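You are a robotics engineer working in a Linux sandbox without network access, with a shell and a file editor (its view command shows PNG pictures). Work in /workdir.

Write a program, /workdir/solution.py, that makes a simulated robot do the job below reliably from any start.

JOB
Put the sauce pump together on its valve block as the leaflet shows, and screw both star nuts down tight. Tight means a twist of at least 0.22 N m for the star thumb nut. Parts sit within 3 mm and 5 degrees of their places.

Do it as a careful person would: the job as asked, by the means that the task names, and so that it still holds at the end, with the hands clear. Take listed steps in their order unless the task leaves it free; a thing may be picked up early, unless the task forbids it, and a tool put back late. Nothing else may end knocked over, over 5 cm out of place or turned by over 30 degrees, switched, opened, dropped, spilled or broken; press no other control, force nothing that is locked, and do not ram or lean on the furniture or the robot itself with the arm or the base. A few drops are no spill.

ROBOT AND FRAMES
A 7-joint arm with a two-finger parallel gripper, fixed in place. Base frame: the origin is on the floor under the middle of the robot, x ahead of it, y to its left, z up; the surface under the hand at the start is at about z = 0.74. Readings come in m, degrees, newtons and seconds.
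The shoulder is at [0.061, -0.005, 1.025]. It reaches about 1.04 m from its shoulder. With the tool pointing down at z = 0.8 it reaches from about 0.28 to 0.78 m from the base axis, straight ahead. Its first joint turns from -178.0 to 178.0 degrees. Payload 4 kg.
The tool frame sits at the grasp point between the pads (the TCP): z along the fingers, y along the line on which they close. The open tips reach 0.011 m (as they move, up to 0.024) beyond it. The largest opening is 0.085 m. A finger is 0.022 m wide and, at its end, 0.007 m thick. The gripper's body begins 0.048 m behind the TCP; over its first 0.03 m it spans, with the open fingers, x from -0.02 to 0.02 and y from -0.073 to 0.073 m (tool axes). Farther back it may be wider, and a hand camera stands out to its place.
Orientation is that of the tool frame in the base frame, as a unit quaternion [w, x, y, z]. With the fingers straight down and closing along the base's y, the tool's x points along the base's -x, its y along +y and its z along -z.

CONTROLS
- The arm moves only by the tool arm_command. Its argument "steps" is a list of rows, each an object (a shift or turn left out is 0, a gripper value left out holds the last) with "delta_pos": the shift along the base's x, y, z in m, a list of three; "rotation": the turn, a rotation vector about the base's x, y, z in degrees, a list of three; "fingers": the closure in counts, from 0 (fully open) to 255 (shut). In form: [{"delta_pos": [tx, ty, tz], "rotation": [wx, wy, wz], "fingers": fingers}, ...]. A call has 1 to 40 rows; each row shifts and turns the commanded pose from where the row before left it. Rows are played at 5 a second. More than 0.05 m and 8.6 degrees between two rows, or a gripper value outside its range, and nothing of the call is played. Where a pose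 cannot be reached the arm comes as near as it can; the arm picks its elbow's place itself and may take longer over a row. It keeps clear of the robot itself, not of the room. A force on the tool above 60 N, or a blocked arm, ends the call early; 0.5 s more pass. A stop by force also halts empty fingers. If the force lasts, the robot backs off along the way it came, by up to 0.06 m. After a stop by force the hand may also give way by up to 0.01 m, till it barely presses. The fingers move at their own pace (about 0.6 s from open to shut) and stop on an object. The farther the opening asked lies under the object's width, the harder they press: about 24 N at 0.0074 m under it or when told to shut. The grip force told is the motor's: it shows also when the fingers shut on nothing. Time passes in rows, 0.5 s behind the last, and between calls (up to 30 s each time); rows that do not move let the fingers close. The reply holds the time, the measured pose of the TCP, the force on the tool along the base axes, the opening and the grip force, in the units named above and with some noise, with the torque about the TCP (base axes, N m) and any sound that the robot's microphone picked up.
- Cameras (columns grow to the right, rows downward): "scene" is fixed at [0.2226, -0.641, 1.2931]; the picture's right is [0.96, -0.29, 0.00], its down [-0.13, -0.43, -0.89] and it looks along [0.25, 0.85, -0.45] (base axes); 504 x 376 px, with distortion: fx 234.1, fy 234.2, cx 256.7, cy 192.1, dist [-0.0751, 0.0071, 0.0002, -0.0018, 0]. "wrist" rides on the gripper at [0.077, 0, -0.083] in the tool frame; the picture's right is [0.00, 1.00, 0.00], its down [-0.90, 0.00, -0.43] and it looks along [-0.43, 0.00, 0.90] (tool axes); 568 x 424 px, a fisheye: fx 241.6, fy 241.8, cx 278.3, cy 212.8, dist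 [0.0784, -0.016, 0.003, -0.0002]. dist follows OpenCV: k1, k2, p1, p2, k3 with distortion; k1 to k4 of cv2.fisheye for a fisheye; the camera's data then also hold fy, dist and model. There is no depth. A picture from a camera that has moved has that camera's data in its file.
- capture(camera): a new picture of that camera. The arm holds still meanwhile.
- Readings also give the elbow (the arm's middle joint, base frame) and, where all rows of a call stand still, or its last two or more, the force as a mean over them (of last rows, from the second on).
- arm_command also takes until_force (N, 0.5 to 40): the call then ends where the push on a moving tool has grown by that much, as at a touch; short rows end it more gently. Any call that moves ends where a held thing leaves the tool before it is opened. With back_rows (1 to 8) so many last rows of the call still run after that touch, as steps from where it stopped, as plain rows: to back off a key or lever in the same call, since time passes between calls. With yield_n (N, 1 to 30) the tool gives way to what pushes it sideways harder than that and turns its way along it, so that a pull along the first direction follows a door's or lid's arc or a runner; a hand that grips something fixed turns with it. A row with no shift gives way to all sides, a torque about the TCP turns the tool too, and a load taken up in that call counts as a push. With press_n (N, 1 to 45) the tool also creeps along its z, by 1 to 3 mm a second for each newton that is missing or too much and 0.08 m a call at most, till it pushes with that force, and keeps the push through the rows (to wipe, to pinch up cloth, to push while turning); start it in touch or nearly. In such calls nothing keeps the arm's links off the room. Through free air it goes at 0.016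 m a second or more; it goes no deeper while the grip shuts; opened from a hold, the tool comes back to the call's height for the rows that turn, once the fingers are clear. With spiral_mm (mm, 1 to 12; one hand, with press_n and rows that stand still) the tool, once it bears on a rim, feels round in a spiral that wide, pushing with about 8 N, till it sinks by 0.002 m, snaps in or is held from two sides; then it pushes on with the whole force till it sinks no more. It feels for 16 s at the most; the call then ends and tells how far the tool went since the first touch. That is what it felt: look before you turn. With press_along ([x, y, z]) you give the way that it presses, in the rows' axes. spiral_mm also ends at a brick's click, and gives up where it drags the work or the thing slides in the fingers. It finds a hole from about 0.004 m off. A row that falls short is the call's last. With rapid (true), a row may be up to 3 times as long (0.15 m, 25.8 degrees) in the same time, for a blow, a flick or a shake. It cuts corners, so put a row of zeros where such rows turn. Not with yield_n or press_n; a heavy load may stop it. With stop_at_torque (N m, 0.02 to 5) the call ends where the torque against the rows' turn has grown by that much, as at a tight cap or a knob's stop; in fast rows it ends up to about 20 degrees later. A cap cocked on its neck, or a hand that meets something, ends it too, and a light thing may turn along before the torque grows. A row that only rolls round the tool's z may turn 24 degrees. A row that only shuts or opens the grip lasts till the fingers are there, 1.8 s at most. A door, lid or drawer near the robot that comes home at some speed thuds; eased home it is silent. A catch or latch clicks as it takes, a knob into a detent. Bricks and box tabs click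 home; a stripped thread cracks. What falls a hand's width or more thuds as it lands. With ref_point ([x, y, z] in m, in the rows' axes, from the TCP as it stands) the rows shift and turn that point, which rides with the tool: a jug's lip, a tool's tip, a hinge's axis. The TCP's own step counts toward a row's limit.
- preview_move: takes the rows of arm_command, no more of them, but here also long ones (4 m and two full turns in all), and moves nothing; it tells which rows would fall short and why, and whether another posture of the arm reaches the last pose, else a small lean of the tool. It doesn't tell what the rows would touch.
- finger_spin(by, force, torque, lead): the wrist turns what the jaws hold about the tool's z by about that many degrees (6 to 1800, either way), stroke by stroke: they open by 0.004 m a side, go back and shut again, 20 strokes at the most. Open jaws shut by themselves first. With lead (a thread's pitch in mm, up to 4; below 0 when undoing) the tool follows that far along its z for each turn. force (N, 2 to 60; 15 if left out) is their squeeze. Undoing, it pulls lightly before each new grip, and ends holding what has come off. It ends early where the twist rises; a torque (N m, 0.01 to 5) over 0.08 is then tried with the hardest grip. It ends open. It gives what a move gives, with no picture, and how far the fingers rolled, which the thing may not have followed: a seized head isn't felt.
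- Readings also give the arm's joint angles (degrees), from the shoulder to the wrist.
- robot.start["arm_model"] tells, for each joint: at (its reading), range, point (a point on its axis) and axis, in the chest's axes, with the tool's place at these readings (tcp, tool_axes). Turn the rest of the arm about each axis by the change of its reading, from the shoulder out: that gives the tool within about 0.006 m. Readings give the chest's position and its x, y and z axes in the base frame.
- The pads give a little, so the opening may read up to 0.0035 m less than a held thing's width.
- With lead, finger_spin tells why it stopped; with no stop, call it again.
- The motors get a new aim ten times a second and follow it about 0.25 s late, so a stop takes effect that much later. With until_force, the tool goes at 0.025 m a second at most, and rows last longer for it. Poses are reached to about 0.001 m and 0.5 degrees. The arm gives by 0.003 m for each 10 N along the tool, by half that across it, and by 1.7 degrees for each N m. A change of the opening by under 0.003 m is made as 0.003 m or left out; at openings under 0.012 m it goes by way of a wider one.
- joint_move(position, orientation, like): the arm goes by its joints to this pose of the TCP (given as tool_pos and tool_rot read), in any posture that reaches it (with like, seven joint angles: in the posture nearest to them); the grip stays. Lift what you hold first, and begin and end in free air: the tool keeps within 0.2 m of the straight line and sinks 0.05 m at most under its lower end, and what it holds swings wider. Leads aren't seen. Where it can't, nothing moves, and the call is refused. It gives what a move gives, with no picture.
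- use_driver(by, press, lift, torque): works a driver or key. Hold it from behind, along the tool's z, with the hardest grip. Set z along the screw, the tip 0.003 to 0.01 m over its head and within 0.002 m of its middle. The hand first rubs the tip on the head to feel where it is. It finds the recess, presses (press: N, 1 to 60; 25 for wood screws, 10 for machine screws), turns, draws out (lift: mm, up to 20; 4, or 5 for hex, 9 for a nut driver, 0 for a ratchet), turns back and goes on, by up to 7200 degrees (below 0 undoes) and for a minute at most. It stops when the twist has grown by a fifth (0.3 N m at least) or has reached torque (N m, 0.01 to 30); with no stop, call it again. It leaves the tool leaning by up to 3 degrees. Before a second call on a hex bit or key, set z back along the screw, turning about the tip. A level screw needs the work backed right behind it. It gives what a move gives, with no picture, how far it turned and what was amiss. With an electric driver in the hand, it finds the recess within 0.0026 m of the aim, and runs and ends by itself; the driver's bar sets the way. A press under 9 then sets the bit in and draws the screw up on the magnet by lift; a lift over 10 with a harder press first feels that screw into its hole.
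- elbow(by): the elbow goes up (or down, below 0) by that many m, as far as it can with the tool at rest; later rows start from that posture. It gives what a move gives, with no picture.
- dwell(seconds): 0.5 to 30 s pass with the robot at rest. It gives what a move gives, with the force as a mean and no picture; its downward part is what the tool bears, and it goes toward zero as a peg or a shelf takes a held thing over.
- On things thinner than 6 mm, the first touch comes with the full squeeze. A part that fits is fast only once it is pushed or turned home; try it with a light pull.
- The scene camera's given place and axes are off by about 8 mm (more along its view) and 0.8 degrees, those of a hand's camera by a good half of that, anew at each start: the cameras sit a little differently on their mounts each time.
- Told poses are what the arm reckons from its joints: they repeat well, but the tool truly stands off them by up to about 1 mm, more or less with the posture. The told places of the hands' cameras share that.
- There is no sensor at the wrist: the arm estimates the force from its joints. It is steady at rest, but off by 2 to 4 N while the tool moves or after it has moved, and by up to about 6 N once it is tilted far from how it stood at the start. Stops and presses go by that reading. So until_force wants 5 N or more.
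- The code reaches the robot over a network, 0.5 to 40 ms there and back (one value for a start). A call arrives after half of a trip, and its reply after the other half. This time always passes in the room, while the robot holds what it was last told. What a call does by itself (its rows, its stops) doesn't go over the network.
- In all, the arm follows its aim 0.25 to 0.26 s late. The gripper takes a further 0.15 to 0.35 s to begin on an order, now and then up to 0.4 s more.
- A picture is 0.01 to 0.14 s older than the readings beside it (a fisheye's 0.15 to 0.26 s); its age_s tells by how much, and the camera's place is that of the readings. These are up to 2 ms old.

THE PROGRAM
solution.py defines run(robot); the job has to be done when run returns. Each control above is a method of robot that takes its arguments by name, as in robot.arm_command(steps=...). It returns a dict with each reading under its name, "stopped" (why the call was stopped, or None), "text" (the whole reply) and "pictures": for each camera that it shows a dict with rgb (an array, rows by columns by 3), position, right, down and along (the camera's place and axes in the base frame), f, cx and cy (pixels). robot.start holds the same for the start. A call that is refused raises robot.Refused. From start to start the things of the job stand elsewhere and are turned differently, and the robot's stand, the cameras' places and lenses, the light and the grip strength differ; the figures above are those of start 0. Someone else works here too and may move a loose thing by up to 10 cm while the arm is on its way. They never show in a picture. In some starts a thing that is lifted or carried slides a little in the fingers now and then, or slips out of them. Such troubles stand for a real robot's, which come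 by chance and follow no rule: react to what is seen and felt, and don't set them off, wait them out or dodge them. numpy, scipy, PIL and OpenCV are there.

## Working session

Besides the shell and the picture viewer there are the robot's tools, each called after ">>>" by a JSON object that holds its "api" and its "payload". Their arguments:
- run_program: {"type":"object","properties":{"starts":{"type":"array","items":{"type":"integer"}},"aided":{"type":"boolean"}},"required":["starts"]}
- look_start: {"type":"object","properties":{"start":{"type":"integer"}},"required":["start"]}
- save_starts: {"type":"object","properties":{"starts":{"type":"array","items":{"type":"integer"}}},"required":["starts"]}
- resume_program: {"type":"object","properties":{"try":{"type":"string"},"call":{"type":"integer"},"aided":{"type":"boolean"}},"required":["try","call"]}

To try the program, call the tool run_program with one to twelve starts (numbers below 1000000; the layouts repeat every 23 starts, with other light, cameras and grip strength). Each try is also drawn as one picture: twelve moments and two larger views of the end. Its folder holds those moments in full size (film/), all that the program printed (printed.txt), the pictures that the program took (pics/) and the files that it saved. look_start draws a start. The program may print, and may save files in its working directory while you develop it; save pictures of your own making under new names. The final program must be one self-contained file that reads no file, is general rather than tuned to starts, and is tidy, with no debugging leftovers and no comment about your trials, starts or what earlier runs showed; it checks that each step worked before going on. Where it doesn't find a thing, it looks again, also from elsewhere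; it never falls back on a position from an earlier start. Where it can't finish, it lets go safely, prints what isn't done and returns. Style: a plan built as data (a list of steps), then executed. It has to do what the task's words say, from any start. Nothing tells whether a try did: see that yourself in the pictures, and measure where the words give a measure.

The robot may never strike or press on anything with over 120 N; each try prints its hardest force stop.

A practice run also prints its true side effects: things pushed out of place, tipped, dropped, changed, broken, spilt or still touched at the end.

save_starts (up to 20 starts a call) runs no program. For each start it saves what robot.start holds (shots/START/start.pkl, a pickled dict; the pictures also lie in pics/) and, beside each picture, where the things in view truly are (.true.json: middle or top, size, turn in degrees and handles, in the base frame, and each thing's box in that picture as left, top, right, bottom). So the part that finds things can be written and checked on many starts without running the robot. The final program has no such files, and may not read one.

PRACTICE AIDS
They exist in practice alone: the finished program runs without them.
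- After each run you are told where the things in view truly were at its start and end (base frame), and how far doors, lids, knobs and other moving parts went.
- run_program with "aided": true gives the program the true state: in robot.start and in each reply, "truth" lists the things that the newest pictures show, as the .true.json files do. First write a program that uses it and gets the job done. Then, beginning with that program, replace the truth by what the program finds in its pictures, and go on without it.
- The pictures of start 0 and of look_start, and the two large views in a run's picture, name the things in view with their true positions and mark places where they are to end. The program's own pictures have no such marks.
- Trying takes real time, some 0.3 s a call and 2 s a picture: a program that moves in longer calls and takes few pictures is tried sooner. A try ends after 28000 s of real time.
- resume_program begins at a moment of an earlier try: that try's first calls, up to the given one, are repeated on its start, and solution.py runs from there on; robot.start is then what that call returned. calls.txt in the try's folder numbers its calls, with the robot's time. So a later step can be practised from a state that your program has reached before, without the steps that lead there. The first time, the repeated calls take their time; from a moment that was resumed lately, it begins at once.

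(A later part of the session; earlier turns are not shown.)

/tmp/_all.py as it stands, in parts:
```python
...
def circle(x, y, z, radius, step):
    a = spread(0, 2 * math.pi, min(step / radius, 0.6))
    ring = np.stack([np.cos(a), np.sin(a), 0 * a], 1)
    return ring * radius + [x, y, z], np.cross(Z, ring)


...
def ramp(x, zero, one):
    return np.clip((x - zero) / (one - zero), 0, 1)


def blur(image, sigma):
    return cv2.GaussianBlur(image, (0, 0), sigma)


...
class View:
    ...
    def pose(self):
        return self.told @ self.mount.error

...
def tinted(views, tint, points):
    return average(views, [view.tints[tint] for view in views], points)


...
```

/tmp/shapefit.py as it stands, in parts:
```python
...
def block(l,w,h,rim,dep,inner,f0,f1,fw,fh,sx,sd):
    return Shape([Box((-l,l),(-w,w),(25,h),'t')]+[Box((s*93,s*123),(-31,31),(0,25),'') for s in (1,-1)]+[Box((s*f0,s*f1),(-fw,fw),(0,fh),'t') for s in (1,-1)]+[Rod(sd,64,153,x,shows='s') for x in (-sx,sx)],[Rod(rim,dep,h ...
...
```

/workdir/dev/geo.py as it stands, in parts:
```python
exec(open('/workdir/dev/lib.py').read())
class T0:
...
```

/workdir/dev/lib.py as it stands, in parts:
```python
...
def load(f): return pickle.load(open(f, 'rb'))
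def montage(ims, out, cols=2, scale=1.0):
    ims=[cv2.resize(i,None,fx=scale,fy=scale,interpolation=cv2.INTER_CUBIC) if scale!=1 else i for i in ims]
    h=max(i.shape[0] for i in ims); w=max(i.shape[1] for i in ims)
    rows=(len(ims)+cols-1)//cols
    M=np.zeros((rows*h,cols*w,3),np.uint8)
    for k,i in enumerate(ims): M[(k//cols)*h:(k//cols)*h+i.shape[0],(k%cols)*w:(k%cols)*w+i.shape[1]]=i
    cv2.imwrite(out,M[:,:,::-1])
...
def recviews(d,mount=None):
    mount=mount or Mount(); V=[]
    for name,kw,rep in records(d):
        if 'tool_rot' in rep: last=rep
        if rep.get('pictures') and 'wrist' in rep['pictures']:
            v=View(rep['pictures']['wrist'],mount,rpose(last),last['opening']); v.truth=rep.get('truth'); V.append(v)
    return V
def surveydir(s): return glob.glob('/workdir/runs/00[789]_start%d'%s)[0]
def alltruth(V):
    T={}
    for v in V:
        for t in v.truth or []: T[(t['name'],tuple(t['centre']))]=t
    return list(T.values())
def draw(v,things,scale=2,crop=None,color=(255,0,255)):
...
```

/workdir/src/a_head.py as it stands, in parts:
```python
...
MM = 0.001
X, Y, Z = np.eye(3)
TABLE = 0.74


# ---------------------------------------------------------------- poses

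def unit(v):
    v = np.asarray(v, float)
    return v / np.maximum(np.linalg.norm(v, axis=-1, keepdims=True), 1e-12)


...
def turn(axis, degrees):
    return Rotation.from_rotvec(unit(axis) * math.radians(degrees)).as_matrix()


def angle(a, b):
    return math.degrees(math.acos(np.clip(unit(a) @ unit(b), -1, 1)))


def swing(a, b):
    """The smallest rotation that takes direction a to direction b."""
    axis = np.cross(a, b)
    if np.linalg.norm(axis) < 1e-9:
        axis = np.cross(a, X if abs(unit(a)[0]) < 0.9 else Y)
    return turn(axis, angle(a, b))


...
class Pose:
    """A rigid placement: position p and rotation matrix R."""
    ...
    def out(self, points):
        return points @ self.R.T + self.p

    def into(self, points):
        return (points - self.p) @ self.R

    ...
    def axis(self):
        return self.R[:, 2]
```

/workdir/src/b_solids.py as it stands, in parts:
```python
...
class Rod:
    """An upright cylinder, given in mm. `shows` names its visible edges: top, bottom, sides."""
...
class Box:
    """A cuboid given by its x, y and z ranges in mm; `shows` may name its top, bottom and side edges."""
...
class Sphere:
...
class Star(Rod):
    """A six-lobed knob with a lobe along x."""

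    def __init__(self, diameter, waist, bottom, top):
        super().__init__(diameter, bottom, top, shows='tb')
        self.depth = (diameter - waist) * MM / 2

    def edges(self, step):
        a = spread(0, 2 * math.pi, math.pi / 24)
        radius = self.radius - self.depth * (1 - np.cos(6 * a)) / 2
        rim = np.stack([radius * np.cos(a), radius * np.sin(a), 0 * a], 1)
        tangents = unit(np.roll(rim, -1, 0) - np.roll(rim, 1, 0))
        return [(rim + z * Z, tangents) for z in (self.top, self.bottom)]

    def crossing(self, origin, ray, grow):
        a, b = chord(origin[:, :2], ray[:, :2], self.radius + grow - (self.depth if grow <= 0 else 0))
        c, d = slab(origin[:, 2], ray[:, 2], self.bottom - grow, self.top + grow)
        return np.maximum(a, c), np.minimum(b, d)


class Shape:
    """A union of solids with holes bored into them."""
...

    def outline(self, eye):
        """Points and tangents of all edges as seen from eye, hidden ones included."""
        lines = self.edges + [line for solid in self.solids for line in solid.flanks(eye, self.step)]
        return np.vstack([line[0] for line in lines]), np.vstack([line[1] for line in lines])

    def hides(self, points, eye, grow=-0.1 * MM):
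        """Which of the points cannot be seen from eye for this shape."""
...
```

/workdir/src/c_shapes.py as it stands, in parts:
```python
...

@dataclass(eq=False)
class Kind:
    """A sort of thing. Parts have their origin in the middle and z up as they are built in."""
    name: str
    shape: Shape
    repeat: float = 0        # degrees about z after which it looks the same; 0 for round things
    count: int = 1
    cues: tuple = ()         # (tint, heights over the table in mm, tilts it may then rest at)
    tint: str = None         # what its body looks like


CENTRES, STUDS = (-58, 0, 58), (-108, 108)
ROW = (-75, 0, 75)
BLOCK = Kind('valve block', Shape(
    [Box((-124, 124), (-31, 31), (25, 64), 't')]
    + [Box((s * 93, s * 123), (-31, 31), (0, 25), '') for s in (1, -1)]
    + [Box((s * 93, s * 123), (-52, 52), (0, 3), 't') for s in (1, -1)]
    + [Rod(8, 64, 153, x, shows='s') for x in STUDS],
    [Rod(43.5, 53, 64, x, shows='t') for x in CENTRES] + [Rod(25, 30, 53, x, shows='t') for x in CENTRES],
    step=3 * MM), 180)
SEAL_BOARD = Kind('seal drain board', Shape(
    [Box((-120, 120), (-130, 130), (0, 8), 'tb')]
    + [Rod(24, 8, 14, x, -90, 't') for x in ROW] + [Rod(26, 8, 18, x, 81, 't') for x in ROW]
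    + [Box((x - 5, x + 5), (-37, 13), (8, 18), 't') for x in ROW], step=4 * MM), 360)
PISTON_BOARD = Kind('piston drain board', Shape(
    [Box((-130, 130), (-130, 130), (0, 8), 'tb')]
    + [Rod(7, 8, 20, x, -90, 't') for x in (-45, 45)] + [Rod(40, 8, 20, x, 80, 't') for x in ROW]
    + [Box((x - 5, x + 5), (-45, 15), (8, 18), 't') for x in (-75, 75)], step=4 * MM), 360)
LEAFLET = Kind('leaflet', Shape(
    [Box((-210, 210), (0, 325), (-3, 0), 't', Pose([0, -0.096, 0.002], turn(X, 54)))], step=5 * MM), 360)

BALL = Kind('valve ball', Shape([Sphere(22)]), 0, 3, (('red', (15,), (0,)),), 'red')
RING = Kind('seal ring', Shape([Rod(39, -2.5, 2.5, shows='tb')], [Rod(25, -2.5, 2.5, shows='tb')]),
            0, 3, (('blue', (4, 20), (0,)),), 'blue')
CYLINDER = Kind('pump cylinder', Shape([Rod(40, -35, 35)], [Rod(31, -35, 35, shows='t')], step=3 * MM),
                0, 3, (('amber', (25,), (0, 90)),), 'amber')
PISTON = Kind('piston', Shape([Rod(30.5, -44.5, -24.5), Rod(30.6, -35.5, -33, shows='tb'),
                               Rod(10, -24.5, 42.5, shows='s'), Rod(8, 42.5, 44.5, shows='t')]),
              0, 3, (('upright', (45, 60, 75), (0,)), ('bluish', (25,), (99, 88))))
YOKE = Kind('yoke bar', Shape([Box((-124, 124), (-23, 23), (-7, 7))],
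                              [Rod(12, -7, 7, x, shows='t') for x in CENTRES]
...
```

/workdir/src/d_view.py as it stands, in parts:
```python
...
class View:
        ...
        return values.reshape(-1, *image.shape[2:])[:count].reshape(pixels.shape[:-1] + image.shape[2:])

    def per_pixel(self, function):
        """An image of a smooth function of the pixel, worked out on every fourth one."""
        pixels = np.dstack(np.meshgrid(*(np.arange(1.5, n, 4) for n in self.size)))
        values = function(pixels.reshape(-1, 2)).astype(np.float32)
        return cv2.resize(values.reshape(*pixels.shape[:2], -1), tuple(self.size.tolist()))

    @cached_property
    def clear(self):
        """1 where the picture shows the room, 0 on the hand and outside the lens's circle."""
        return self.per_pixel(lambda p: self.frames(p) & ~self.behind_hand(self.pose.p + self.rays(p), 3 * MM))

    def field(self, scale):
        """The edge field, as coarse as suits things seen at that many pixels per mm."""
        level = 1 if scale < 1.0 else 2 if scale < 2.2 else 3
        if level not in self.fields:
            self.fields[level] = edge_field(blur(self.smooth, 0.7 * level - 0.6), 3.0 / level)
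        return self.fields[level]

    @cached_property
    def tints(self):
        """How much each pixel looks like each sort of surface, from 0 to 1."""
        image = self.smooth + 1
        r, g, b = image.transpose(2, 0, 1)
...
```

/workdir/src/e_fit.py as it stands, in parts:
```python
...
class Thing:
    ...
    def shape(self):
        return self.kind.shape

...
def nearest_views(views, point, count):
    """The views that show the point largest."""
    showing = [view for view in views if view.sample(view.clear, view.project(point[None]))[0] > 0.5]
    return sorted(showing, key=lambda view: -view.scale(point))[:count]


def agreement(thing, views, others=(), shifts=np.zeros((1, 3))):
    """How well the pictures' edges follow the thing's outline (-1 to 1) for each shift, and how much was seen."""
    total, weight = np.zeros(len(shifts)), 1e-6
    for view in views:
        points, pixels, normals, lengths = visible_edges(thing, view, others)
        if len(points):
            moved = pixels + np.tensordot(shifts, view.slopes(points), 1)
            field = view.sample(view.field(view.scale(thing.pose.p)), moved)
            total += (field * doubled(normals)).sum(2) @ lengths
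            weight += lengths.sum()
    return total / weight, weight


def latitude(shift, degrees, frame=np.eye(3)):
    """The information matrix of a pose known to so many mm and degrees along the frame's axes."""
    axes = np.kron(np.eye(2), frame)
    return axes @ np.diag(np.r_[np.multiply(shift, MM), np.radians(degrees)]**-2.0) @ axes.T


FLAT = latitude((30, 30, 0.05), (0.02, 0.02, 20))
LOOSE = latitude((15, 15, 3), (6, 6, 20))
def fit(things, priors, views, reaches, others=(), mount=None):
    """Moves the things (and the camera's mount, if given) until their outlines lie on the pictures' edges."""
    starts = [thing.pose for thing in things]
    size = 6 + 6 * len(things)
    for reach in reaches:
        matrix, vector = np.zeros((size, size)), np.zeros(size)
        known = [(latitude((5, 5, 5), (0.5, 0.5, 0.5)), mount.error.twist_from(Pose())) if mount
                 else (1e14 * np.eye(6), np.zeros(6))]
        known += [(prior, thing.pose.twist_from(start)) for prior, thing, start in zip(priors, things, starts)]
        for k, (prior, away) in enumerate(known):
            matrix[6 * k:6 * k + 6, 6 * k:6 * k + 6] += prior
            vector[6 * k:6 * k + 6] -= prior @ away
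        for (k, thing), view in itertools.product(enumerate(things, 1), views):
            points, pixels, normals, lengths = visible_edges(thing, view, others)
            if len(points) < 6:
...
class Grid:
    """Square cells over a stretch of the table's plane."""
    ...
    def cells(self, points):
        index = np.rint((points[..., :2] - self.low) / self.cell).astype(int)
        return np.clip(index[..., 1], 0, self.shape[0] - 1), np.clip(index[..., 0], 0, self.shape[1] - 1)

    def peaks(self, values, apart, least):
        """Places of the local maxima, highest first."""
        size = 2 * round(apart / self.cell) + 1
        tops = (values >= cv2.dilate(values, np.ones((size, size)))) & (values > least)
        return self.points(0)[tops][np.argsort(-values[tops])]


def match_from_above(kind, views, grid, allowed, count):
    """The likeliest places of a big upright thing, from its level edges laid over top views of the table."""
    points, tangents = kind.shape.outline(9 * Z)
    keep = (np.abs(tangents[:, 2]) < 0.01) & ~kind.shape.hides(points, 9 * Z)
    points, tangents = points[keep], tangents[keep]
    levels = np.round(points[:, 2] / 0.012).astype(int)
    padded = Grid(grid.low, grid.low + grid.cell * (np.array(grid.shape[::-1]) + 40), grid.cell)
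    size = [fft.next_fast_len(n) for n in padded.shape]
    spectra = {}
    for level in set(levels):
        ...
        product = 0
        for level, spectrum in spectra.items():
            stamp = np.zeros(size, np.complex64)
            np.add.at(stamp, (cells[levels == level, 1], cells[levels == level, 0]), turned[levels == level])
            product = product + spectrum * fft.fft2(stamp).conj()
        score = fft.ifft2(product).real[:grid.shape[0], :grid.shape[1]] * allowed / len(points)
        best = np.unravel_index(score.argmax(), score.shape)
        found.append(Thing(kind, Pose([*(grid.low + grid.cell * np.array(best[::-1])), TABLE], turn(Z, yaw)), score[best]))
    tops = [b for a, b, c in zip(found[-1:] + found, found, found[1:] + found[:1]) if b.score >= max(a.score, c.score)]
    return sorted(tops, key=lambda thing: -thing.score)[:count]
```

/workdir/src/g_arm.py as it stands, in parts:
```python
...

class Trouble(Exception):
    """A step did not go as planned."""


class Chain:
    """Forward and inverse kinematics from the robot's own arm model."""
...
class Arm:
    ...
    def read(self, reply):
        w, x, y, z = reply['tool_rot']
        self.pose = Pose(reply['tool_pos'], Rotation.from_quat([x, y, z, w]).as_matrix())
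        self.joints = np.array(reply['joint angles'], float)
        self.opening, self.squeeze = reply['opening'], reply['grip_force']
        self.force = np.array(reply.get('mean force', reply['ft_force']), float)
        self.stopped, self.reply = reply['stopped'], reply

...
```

```bash
cd /workdir && python3 - <<'EOF'
s=open('src/c_shapes.py').read()
a=s.index("@dataclass(eq=False)\nclass Kind")
s=s[:a]+'''@dataclass
class Cue:
    """A tint that gives a part away at these heights, the tilts it may then have, and where on its axis it shows."""
    tint: str
    heights: tuple
    tilts: tuple
    along: float = 0


@dataclass(eq=False)
class Kind:
    """A sort of thing. Parts have their origin in the middle, and z up as they are built in."""
    name: str
    shape: Shape
    repeat: float = 0        # degrees about z after which it looks the same; 0 for round things
    count: int = 1
    tint: str = None
    cues: tuple = ()


CENTRES, STUDS, ROW = (-58, 0, 58), (-108, 108), (-75, 0, 75)
BLOCK = Kind('valve block', Shape(
    [Box((-124, 124), (-31, 31), (25, 64), 't')]
    + [Box((s * 93, s * 123), (-31, 31), (0, 25), '') for s in (1, -1)]
    + [Box((s * 93, s * 123), (-51.5, 51.5), (0, 4), 't') for s in (1, -1)]
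    + [Rod(8, 64, 153, x, shows='s') for x in STUDS],
    [Rod(43.4, 53, 64, x, shows='t') for x in CENTRES] + [Rod(25, 30, 53, x, shows='t') for x in CENTRES],
    step=3 * MM), 180)
SEAL_BOARD = Kind('seal drain board', Shape(
    [Box((-119.7, 119.7), (-129.7, 129.7), (0, 8), 'tb')]
    + [Rod(25, 8, 12, x, -90, '') for x in ROW] + [Rod(25, 8, 18, x, 80, 't') for x in ROW]
    + [Box((x - 5, x + 5), (-38, 14), (8, 18), 't') for x in ROW],
    [Rod(21, 8, 12, x, -90, 't') for x in ROW], step=4 * MM), 360)
PISTON_BOARD = Kind('piston drain board', Shape(
    [Box((-129.7, 129.7), (-129.7, 129.7), (0, 8), 'tb')]
    + [Rod(5, 8, 12, x, -90, 't') for x in (-45, 45)] + [Rod(40, 8, 19, x, 80, '') for x in ROW]
    + [Box((x - 5, x + 5), (-45, 15), (8, 18), 't') for x in (-83, 83)],
    [Rod(34.5, 8, 19, x, 80, 't') for x in ROW], step=4 * MM), 360)
LEAFLET = Kind('leaflet', Shape(
    [Box((-210, 210), (0, 301), (-3, 0), 't', Pose([0, -0.097, 0.005], turn(X, 60)))], step=5 * MM), 360)

BALL = Kind('valve ball', Shape([Sphere(22)]), 0, 3, 'red', [Cue('red', (15,), (0,))])
RING = Kind('seal ring', Shape([Rod(39, -2.5, 2.5, shows='tb')], [Rod(25, -2.5, 2.5, shows='tb')]),
            0, 3, 'blue', [Cue('blue', (4, 20), (0,))])
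CYLINDER = Kind('pump cylinder', Shape([Rod(40, -35, 35)], [Rod(31, -35, 35, shows='t')], step=3 * MM),
                0, 3, 'amber', [Cue('amber', (25,), (0, 90))])
PISTON = Kind('piston', Shape([Rod(30.5, -44.5, -24.5), Rod(30.6, -35.5, -33, shows='tb'),
                               Rod(10, -24.5, 42.5, shows='s'), Rod(8, 42.5, 44.5, shows='t')]),
              0, 3, None, [Cue('upright', (45, 60, 75), (0,)), Cue('bluish', (25,), (99, 88), -34)])
YOKE = Kind('yoke bar', Shape([Box((-124, 124), (-23, 23), (-7, 7))],
                              [Rod(12, -7, 7, x, shows='t') for x in CENTRES]
                              + [Rod(9, -7, 7, x, shows='t') for x in STUDS], step=3 * MM),
            180, 1, 'blue', [Cue('blue', (20,), (0, 5, 11))])
NUT = Kind('star thumb nut', Shape([Star(33.5, 27, -2.5, 10), Rod(20.5, -10, -2.5, shows='bs')]),
           60, 2, 'dark', [Cue('dark', (14,), (0, 90, 180))])
PARTS = (YOKE, BALL, RING, CYLINDER, NUT, PISTON)


'''
open('src/c_shapes.py','w').write(s)
s=open('src/b_solids.py').read()
s=s.replace("with a lobe along x","with a lobe along y").replace("self.depth * (1 - np.cos(6 * a)) / 2","self.depth * (1 + np.cos(6 * a)) / 2")
s=s.replace('''    def outline(self, eye):''','''    @cached_property
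    def specks(self):
        """A few hundred points of the skin, none of them over a hole."""
        points = self.skin[::len(self.skin) // 400 + 1]
        for hole in self.holes:
            points = points[np.linalg.norm(points[:, :2] - hole.centre, axis=1) > hole.radius + MM]
        return points

    def outline(self, eye):''')
open('src/b_solids.py','w').write(s)
s=open('src/e_fit.py').read()
s=s.replace("latitude((5, 5, 5), (0.5, 0.5, 0.5))","latitude((4, 4, 8), (0.5, 0.5, 0.5))")
s=s.replace("total, weight = np.zeros(len(shifts)), 1e-6","total, weight = np.zeros(len(shifts)), 10.0")
open('src/e_fit.py','w').write(s)
EOF
cat > src/f_scene.py <<'EOF'
# ---------------------------------------------------------------- what stands on the table

class Relief:
    """A map of how high the given things reach over the table."""

    def __init__(self, grid, things, base=None):
        self.grid, self.wide = grid, {}
        heights = np.full(grid.shape, TABLE, np.float32) if base is None else base.heights.copy()
        for skin in (thing.skin for thing in things):
            np.maximum.at(heights, grid.cells(skin), skin[:, 2])
        self.heights = cv2.morphologyEx(heights, cv2.MORPH_CLOSE, np.ones((3, 3)))

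    def gap(self, points, margin=0.0):
        """How far the points are above everything within the margin round them."""
        if margin not in self.wide:
            size = 2 * round(abs(margin) / self.grid.cell) + 1
            spread_by = cv2.dilate if margin > 0 else cv2.erode
            self.wide[margin] = spread_by(self.heights, cv2.getStructuringElement(cv2.MORPH_ELLIPSE, (size, size)))
        return points[..., 2] - self.wide[margin][self.grid.cells(points)]

    def lowered(self, places, points):
        """The places, at the heights where points that ride with them come to rest."""
        return places - Z * self.gap(places[:, None] + points, -2 * MM).min(1)[:, None]


class Scene:
    """The table, its fixtures and the parts, as last seen."""

    def __init__(self, views, mount):
        self.mount, self.parts = mount, []
        coarse = Grid((-1.2, -1.2), (1.3, 1.3), 0.01)
        green = cv2.morphologyEx(np.uint8(tinted(views, 'green', coarse.points(0)) > 0.5), cv2.MORPH_OPEN, None)
        if green.sum() < 1500:
            raise Trouble('the table was not found')
        self.outline = cv2.boxPoints(cv2.minAreaRect(np.float32(coarse.points(0)[green > 0, :2])))
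        low, high = self.outline.min(0), self.outline.max(0)
        self.plan, self.fine = Grid(low - 0.03, high + 0.03, 4 * MM), Grid(low - 0.3, high + 0.3, 2 * MM)
        self.find_fixtures(views)

    def on_table(self, points, margin=0.0):
        corners = self.outline - self.outline.mean(0)
        sides = (corners + np.roll(corners, 1, 0)) / 2
        beyond = (points[..., :2] - self.outline.mean(0)) @ unit(sides).T - np.linalg.norm(sides, axis=1)
        return beyond.max(-1) < -margin

    def find_fixtures(self, views):
        """Finds the boards, the block and the leaflet, and from them how the camera sits."""
        places = self.plan.points(0)
        inner = self.on_table(places, 0.06)
        boards = [match_from_above(kind, views, self.plan, inner) for kind in (SEAL_BOARD, PISTON_BOARD)]
        fit(boards, [FLAT] * 2, views, (16, 16, 12, 9, 6, 4), mount=self.mount)
        found = [match_from_above(kind, views, self.plan, inner) for kind in (BLOCK, SEAL_BOARD, PISTON_BOARD)]
        fit(found, [FLAT] * 3, views, (6, 4, 3, 2, 2), found, self.mount)
        covered = cv2.erode(np.uint8(tinted(views, 'green', places) < 0.3), np.ones((19, 19))) > 0
        unexplained = covered & (Relief(self.fine, found).gap(places + MM * Z, 0.02) > 0)
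        leaflet = match_from_above(LEAFLET, views, self.plan, unexplained & self.on_table(places, 0.03))
        fit([leaflet], [FLAT], views, (8, 5, 3), found)
        self.block, self.fixtures = found[0], found + [leaflet]
        for thing in self.fixtures:
            thing.score = agreement(thing, views, self.fixtures)[0][0]
        if self.block.score < 0.5:
            raise Trouble('the valve block was not found')
        self.ground = Relief(self.fine, self.fixtures)

    @property
    def things(self):
        return self.fixtures + self.parts

    def relief(self, without=None):
        return Relief(self.fine, [part for part in self.parts if part is not without], self.ground)

    def judge(self, part, views, others):
        """Scores the part by its outline and its colour; also gives how many pixels of outline were seen."""
        edges, seen = agreement(part, views, others)
        part.score = edges[0]
        if part.kind.tint:
            body = tinted(views, part.kind.tint, part.pose.out(0.9 * part.shape.specks)).mean()
            part.score *= ramp(body, 0.1, 0.5)
        return seen

    def refine(self, part, views, others, reaches=(4, 3, 2, 1.5)):
        """Fits the part's pose, and lays it quite flat if it nearly is."""
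        fit([part], [LOOSE], views, reaches, others)
        upright = Z * np.sign(part.pose.axis[2] + 0.1) if part.kind is not BALL else part.pose.axis
        level = swing(part.pose.axis, upright) @ part.pose.R
        rest = self.ground.lowered(part.pose.p[None], part.shape.skin @ level.T)[0]
        if part.shape.reach * np.linalg.norm(part.pose.axis - upright) < 4 * MM and abs(rest - part.pose.p)[2] < 3 * MM:
            part.pose = Pose(rest, level)
            fit([part], [FLAT], views, (2, 1.5), others)
        return self.judge(part, views, others)

    def search(self, kind, cue, seed, views, others):
        """The part of this kind that best explains the pictures round the seed."""
        views = nearest_views(views, seed + 0.02 * Z, 5)
        reach, specks = kind.shape.reach, kind.shape.specks
        shifts = Grid((-1, -1), (1, 1), 0.25).points(-TABLE).reshape(-1, 3) * (0.008 + reach / 10)
        nearby = [thing for thing in others if np.linalg.norm(thing.pose.p - seed) < 0.1 + reach + thing.shape.reach]
        found = []
        for tilt in cue.tilts:
            tries = []
            for yaw in np.arange(0, 360 if tilt % 180 else kind.repeat or 1, math.degrees(6 * MM / reach)):
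                R = turn(Z, yaw) @ turn(Y, tilt)
                places = self.ground.lowered(seed + shifts - R[:, 2] * cue.along * MM, specks @ R.T)
                colour = np.zeros(len(places))
                if kind.tint:
                    colour = tinted(views, kind.tint, places[:, None] + 0.9 * specks[::12] @ R.T).mean(1)
                tries.append((R, places, colour))
            least = max(colour.max() for _, _, colour in tries) - 0.12
            best = []
            for R, places, colour in tries:
                if colour.max() >= least:
                    middle = np.median(places, 0)
                    score = colour + agreement(Thing(kind, Pose(middle, R)), views, (), places - middle)[0]
                    best.append(Thing(kind, Pose(places[score.argmax()], R), score.max()))
            found.append(max(best, key=lambda part: part.score))
            self.refine(found[-1], views, nearby)
        return max(found, key=lambda part: part.score)

    def taken(self, points, others):
        """Which of the points lie in or at one of the other things."""
        inside = np.zeros(len(points), bool)
        for thing in others:
            if thing.kind not in (SEAL_BOARD, PISTON_BOARD):
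                own = thing.pose.into(points)
                inside |= thing.shape.hides(own, own + 0.2 * MM * Z, 2 * MM)
        return inside

    def find(self, kind, views, count, near=None):
        """Up to count parts of the kind that aren't on the list yet, anywhere or near a place."""
        places = self.plan.points(0)
        allowed = self.on_table(places) & (self.ground.gap(places + 0.07 * Z) > 0)
        if near is not None:
            allowed &= np.linalg.norm(places - near * [1, 1, 0] - TABLE * Z, axis=2) < 0.16
        found = []
        for cue in kind.cues:
            shown = np.zeros(self.plan.shape, np.float32)
            for height in cue.heights:
                spots = places[allowed] + height * MM * Z
                shown[allowed] += tinted(views, cue.tint, spots) * ~self.taken(spots, self.things) / len(cue.heights)
            shown = blur(shown, (0.6 * kind.shape.reach if kind.tint else 3 * MM) / self.plan.cell)
            for seed in self.plan.peaks(shown, 0.015, 0.08)[:count + 4]:
                if sum(part.score > 0.5 for part in found) < count:
                    part = self.search(kind, cue, seed, views, self.things)
                    found = sorted(found + [part], key=lambda part: -part.score)
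                    found = [part for k, part in enumerate(found) if part.score > 0.3 and
                             self.taken(part.pose.out(0.8 * part.shape.specks), self.things + found[:k]).mean() < 0.3]
        return found[:count]


EOF
python3 - <<'EOF'
s=open('/workdir/src/e_fit.py').read()
s=s.replace("def match_from_above(kind, views, grid, allowed, count):\n    \"\"\"The likeliest places","def match_from_above(kind, views, grid, allowed):\n    \"\"\"The likeliest place")
a=s.index("    tops = [b for a, b, c")
s=s[:a]+"    return max(found, key=lambda thing: thing.score)\n\n\n"
open('/workdir/src/e_fit.py','w').write(s)
s=open('/workdir/src/g_arm.py').read()
s=s.replace('''class Trouble(Exception):
    """A step did not go as planned."""


''','')
open('/workdir/src/g_arm.py','w').write(s)
s=open('/workdir/src/a_head.py').read()
s=s.replace("TABLE = 0.74\n",'''TABLE = 0.74


class Trouble(Exception):
    """A step did not go as planned."""
''')
open('/workdir/src/a_head.py','w').write(s)
EOF
cat > dev/test_find.py <<'EOF'
exec(open('/workdir/dev/lib.py').read())
cv2.setNumThreads(1)
for s in map(int,sys.argv[1:]):
    t0=time.time()
    V=recviews(surveydir(s)); m=V[0].mount; T=alltruth(V)
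    sc=Scene(V,m); t1=time.time(); line=''
    L=[t for t in T if t['name']=='leaflet']
    le=min([np.linalg.norm(t['centre'][:2]-sc.fixtures[3].pose.p[:2]) for t in L]+[9])*1000
    bad=''
    for kind in PARTS:
        F=sc.find(kind,V,kind.count); sc.parts+=F
        tt=[t for t in T if t['name']==kind.name]; E=[]
        for f in F:
            t=min(tt,key=lambda t:np.linalg.norm(t['centre']-f.pose.p)); e=(f.pose.p-t['centre'])*1000; dt=angle(f.pose.axis,Z)-t['tilt']
            E.append(np.linalg.norm(e))
            if E[-1]>2.5 or (abs(dt)>4 and kind is not BALL): bad+='\n     %s at %s err %s tilt %.0f vs %d score %.2f'%(kind.name,f.pose.p.round(3),e.round(1),angle(f.pose.axis,Z),t['tilt'],f.score)
        if len(F)<kind.count: bad+='\n     MISSING '+kind.name
        line+=' %s %.2f'%(kind.name.split()[-1][:3],min([f.score for f in F]+[9]))
    print(s,'leaf %.2f %.0fmm'%(sc.fixtures[3].score,le),line,'%.0f+%.0fs'%(t1-t0,time.time()-t1),bad,flush=True)
    pickle.dump(((m.error.p,m.error.R),sc.outline,[(t.kind.name,t.pose.p,t.pose.R) for t in sc.things]),open('/workdir/dev/scenes/%d.pkl'%s,'wb'))
EOF
mkdir -p dev/scenes; export OMP_NUM_THREADS=1 OPENBLAS_NUM_THREADS=1; (python3 dev/test_find.py $(seq 23 34) > /tmp/o1 2>&1 & python3 dev/test_find.py $(seq 35 45) > /tmp/o2 2>&1; wait); cat /tmp/o1 /tmp/o2
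```

```text
23 leaf 0.95 0mm  bar 0.89 bal 0.79 rin 0.51 cyl 0.72 nut 0.70 pis 0.36 4+9s 
     seal ring at [ 0.526 -0.191  0.751] err [ -86.4 -548.    -9.5] tilt 0 vs 0 score 0.51
     piston at [0.619 0.383 0.772] err [ 88.3 305.6 -12.5] tilt 90 vs 0 score 0.38
     piston at [0.433 0.253 0.784] err [-97.5 176.4   0.5] tilt 0 vs 0 score 0.36
     piston at [0.623 0.45  0.763] err [ 92.1 372.8 -21.1] tilt 101 vs 0 score 0.36
24 leaf 0.97 1mm  bar 0.88 bal 0.85 rin 0.84 cyl 0.73 nut 0.68 pis 0.73 6+9s 
     MISSING piston
25 leaf 0.95 1mm  bar 0.87 bal 0.82 rin 0.78 cyl 0.71 nut 0.67 pis 0.32 4+9s 
     valve ball at [0.37  0.388 0.751] err [-0.7 -2.6  0. ] tilt 0 vs 0 score 0.86
     piston at [0.441 0.221 0.785] err [ -0.5 130.1   0.5] tilt 0 vs 0 score 0.32
     MISSING piston
26 leaf 0.96 1mm  bar 0.88 bal 0.85 rin 0.80 cyl 0.74 nut 0.55 pis 0.35 4+8s 
     piston at [0.311 0.522 0.784] err [-258.4  256.9    0.5] tilt 0 vs 0 score 0.35
27 leaf 0.96 1mm  bar 0.92 bal 0.86 rin 0.78 cyl 0.71 nut 0.73 pis 0.58 3+8s 
     piston at [ 0.39  -0.167  0.752] err [-2.1  0.6  1.3] tilt 98 vs 99 score 0.67
     piston at [0.977 0.344 0.785] err [258.1 516.3  -7.5] tilt 0 vs 0 score 0.58
     MISSING piston
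28 leaf 0.95 1mm  bar 0.90 bal 0.87 rin 0.84 cyl 0.69 nut 0.68 pis 0.59 4+4s 
     piston at [0.973 0.344 0.784] err [278.8 211.1   0.4] tilt 2 vs 0 score 0.59
29 leaf 0.95 1mm  bar 0.90 bal 0.79 rin 0.62 cyl 0.72 nut 0.68 pis 0.53 4+5s 
     seal ring at [ 0.546 -0.359  0.751] err [ -46.6 -704.5   -9.5] tilt 0 vs 0 score 0.62
     piston at [0.967 0.343 0.785] err [229.5 300.5   0.5] tilt 0 vs 0 score 0.59
30 leaf 0.96 2mm  bar 0.91 bal 0.85 rin 0.81 cyl 0.36 nut 0.62 pis 0.68 4+10s 
     pump cylinder at [ 0.371 -0.477  0.775] err [-3.2 -1.  -4. ] tilt 0 vs 13 score 0.36
     MISSING piston
31 leaf 0.95 1mm  bar 0.87 bal 0.68 rin 0.85 cyl 0.75 nut 0.68 pis 0.40 4+9s 
     piston at [ 0.688 -0.012  0.785] err [8.1 1.4 0.5] tilt 0 vs 0 score 0.40
     MISSING piston
32 leaf 0.96 1mm  bar 0.86 bal 0.85 rin 0.85 cyl 0.73 nut 0.67 pis 0.60 7+9s 
     MISSING piston
33 leaf 0.95 2mm  bar 0.89 bal 0.87 rin 0.81 cyl 0.74 nut 0.69 pis 0.53 4+9s 
     valve ball at [0.489 0.367 0.751] err [-2.1 -1.8  0. ] tilt 0 vs 0 score 0.89
     seal ring at [0.675 0.407 0.761] err [-2.1 -2.1  0.5] tilt 0 vs 0 score 0.82
     MISSING piston
34 leaf 0.92 0mm  bar 0.90 bal 0.83 rin 0.56 cyl 0.69 nut 0.67 pis 0.35 4+9s 
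     seal ring at [ 0.541 -0.178  0.75 ] err [  -2.4 -522.5   -9.5] tilt 0 vs 0 score 0.56
     piston at [0.548 0.443 0.768] err [147.8 393.8 -15.6] tilt 101 vs 0 score 0.35
35 leaf 0.97 2mm  bar 0.90 bal 0.88 rin 0.82 cyl 0.73 nut 0.35 pis 0.51 5+11s 
     valve ball at [0.612 0.413 0.759] err [-3.   1.4  0. ] tilt 0 vs 0 score 0.90
     seal ring at [0.477 0.346 0.761] err [-2.5  0.1  0.5] tilt 0 vs 0 score 0.84
     pump cylinder at [0.571 0.587 0.758] err [-2.1  1.5 -1.2] tilt 89 vs 90 score 0.78
     star thumb nut at [ 0.574 -0.391  0.75 ] err [-0.3 -2.6 -5. ] tilt 0 vs 90 score 0.35
     piston at [ 0.493 -0.035  0.754] err [-3.5  1.  -3.8] tilt 94 vs 86 score 0.53
     MISSING piston
36 leaf 0.96 2mm  bar 0.87 bal 0.87 rin 0.83 cyl 0.69 nut 0.65 pis 0.60 6+9s 
     MISSING piston
37 leaf 0.97 1mm  bar 0.88 bal 0.83 rin 0.83 cyl 0.67 nut 0.65 pis 0.58 6+8s 
     piston at [0.919 0.487 0.785] err [323.9 158.3   0.5] tilt 0 vs 0 score 0.58
     MISSING piston
38 leaf 0.92 4mm  bar 0.87 bal 0.85 rin 0.64 cyl 0.67 nut 0.64 pis 0.57 3+8s 
     seal ring at [ 0.533 -0.425  0.75 ] err [ -57.5 -576.2   -9.5] tilt 0 vs 0 score 0.64
     piston at [ 0.757 -0.238  0.753] err [ 1.  -2.8  2. ] tilt 97 vs 99 score 0.60
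     MISSING piston
39 leaf 0.94 1mm  bar 0.92 bal 0.88 rin 0.81 cyl 0.68 nut 0.69 pis 0.60 4+8s 
     MISSING piston
40 leaf 0.97 2mm  bar 0.88 bal 0.85 rin 0.81 cyl 0.76 nut 0.72 pis 0.43 3+8s 
     piston at [0.49  0.618 0.78 ] err [ 51.1 641.8  -3.7] tilt 5 vs 0 score 0.43
41 leaf 0.97 2mm  bar 0.89 bal 0.89 rin 0.82 cyl 0.76 nut 0.70 pis 0.69 4+9s 
     MISSING piston
42 leaf 0.95 3mm  bar 0.87 bal 0.82 rin 0.61 cyl 0.73 nut 0.70 pis 0.51 5+5s 
     yoke bar at [0.374 0.035 0.763] err [-2.7 -0.   2.6] tilt 11 vs 13 score 0.87
     valve ball at [0.572 0.263 0.751] err [-3.2 -1.7  0. ] tilt 0 vs 0 score 0.86
     valve ball at [0.552 0.515 0.759] err [-1.  -2.5 -0.2] tilt 0 vs 0 score 0.84
     valve ball at [0.61  0.547 0.759] err [-1.1 -2.7 -0.2] tilt 0 vs 0 score 0.82
     seal ring at [0.502 0.623 0.76 ] err [-1.2 -2.6  0.3] tilt 0 vs 0 score 0.81
     seal ring at [0.372 0.038 0.751] err [-104.1 -439.8   -9.4] tilt 0 vs 0 score 0.61
     pump cylinder at [0.386 0.309 0.775] err [-2.3 -1.7  0. ] tilt 0 vs 0 score 0.75
     pump cylinder at [0.3   0.325 0.775] err [-1.9 -1.9  0. ] tilt 0 vs 0 score 0.74
     pump cylinder at [0.285 0.452 0.775] err [-1.5 -2.1 -0. ] tilt 0 vs 0 score 0.73
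     piston at [0.587 0.103 0.785] err [-2.9 -0.7  0.5] tilt 0 vs 0 score 0.73
     piston at [ 0.422 -0.273  0.785] err [-3.   0.5  0.5] tilt 0 vs 0 score 0.67
43 leaf 0.96 1mm  bar 0.92 bal 0.60 rin 0.78 cyl 0.77 nut 0.65 pis 0.73 4+8s 
     MISSING piston
44 leaf 0.97 1mm  bar 0.87 bal 0.87 rin 0.82 cyl 0.73 nut 0.61 pis 0.43 4+9s 
     piston at [0.684 0.446 0.781] err [ 13.8 496.1  -3. ] tilt 4 vs 0 score 0.43
45 leaf 0.97 1mm  bar 0.89 bal 0.80 rin 0.82 cyl 0.67 nut 0.35 pis 0.31 4+9s 
     piston at [0.944 0.402 0.784] err [372.6 430.5  -7.5] tilt 3 vs 0 score 0.51
     piston at [0.562 0.673 0.764] err [ -9.2 700.9 -28.3] tilt 102 vs 0 score 0.31
```

```bash
cd /workdir && cat >> dev/lib.py <<'EOF'
KINDS={k.name:k for k in (BLOCK,SEAL_BOARD,PISTON_BOARD,LEAFLET)+PARTS}
def cached_scene(s,parts=True):
    V=recviews(surveydir(s)); e,o,T=load('/workdir/dev/scenes/%d.pkl'%s); m=V[0].mount; m.error=Pose(*e)
    sc=Scene.__new__(Scene); sc.mount=m; sc.outline=o; T=[Thing(KINDS[n],Pose(p,R)) for n,p,R in T]
    low,high=o.min(0),o.max(0); sc.plan,sc.fine=Grid(low-.03,high+.03,4*MM),Grid(low-.3,high+.3,2*MM)
    sc.block,sc.fixtures,sc.parts=T[0],T[:4],T[4:] if parts else []; sc.ground=Relief(sc.fine,sc.fixtures)
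    return sc,V
EOF
cat > /tmp/a.py <<'EOF'
exec(open('/workdir/dev/lib.py').read())
ims=[]
for s in (24,27,31,41):
    sc,V=cached_scene(s); P=sc.plan.points(0); T=alltruth(V)
    a=sum(tinted(V,'upright',P+h*MM*Z) for h in (45,60,75))/3; b=tinted(V,'bluish',P+.025*Z)
    im=np.clip(np.dstack([a*600,a*600,b*500]),0,255).astype(np.uint8)
    for t in T:
        if t['name']=='piston': r,c=sc.plan.cells(np.array(t['centre'])); cv2.circle(im,(int(c),int(r)),9,(255,0,0),1)
    ims.append(im if im.shape[0]>=im.shape[1] else im.transpose(1,0,2))
montage(ims,'view/a.png',cols=4,scale=1.4)
ims=[]
for s,c in ((35,[0.574,-0.388,0.755]),(45,[0.526,-0.174,0.755]),(30,[0.374,-0.476,0.779]),(35,[0.497,-0.036,0.758])):
    sc,V=cached_scene(s); c=np.array(c)
    vs=nearest_views(V,c,5); ims+=[draw(v,[p for p in sc.parts],4,(c,(35,35))) for v in vs]+[np.zeros((9,9,3),np.uint8)]*(5-len(vs))
montage(ims,'view/b.png',cols=5)
EOF
python3 /tmp/a.py
```

```text
(no output)
```

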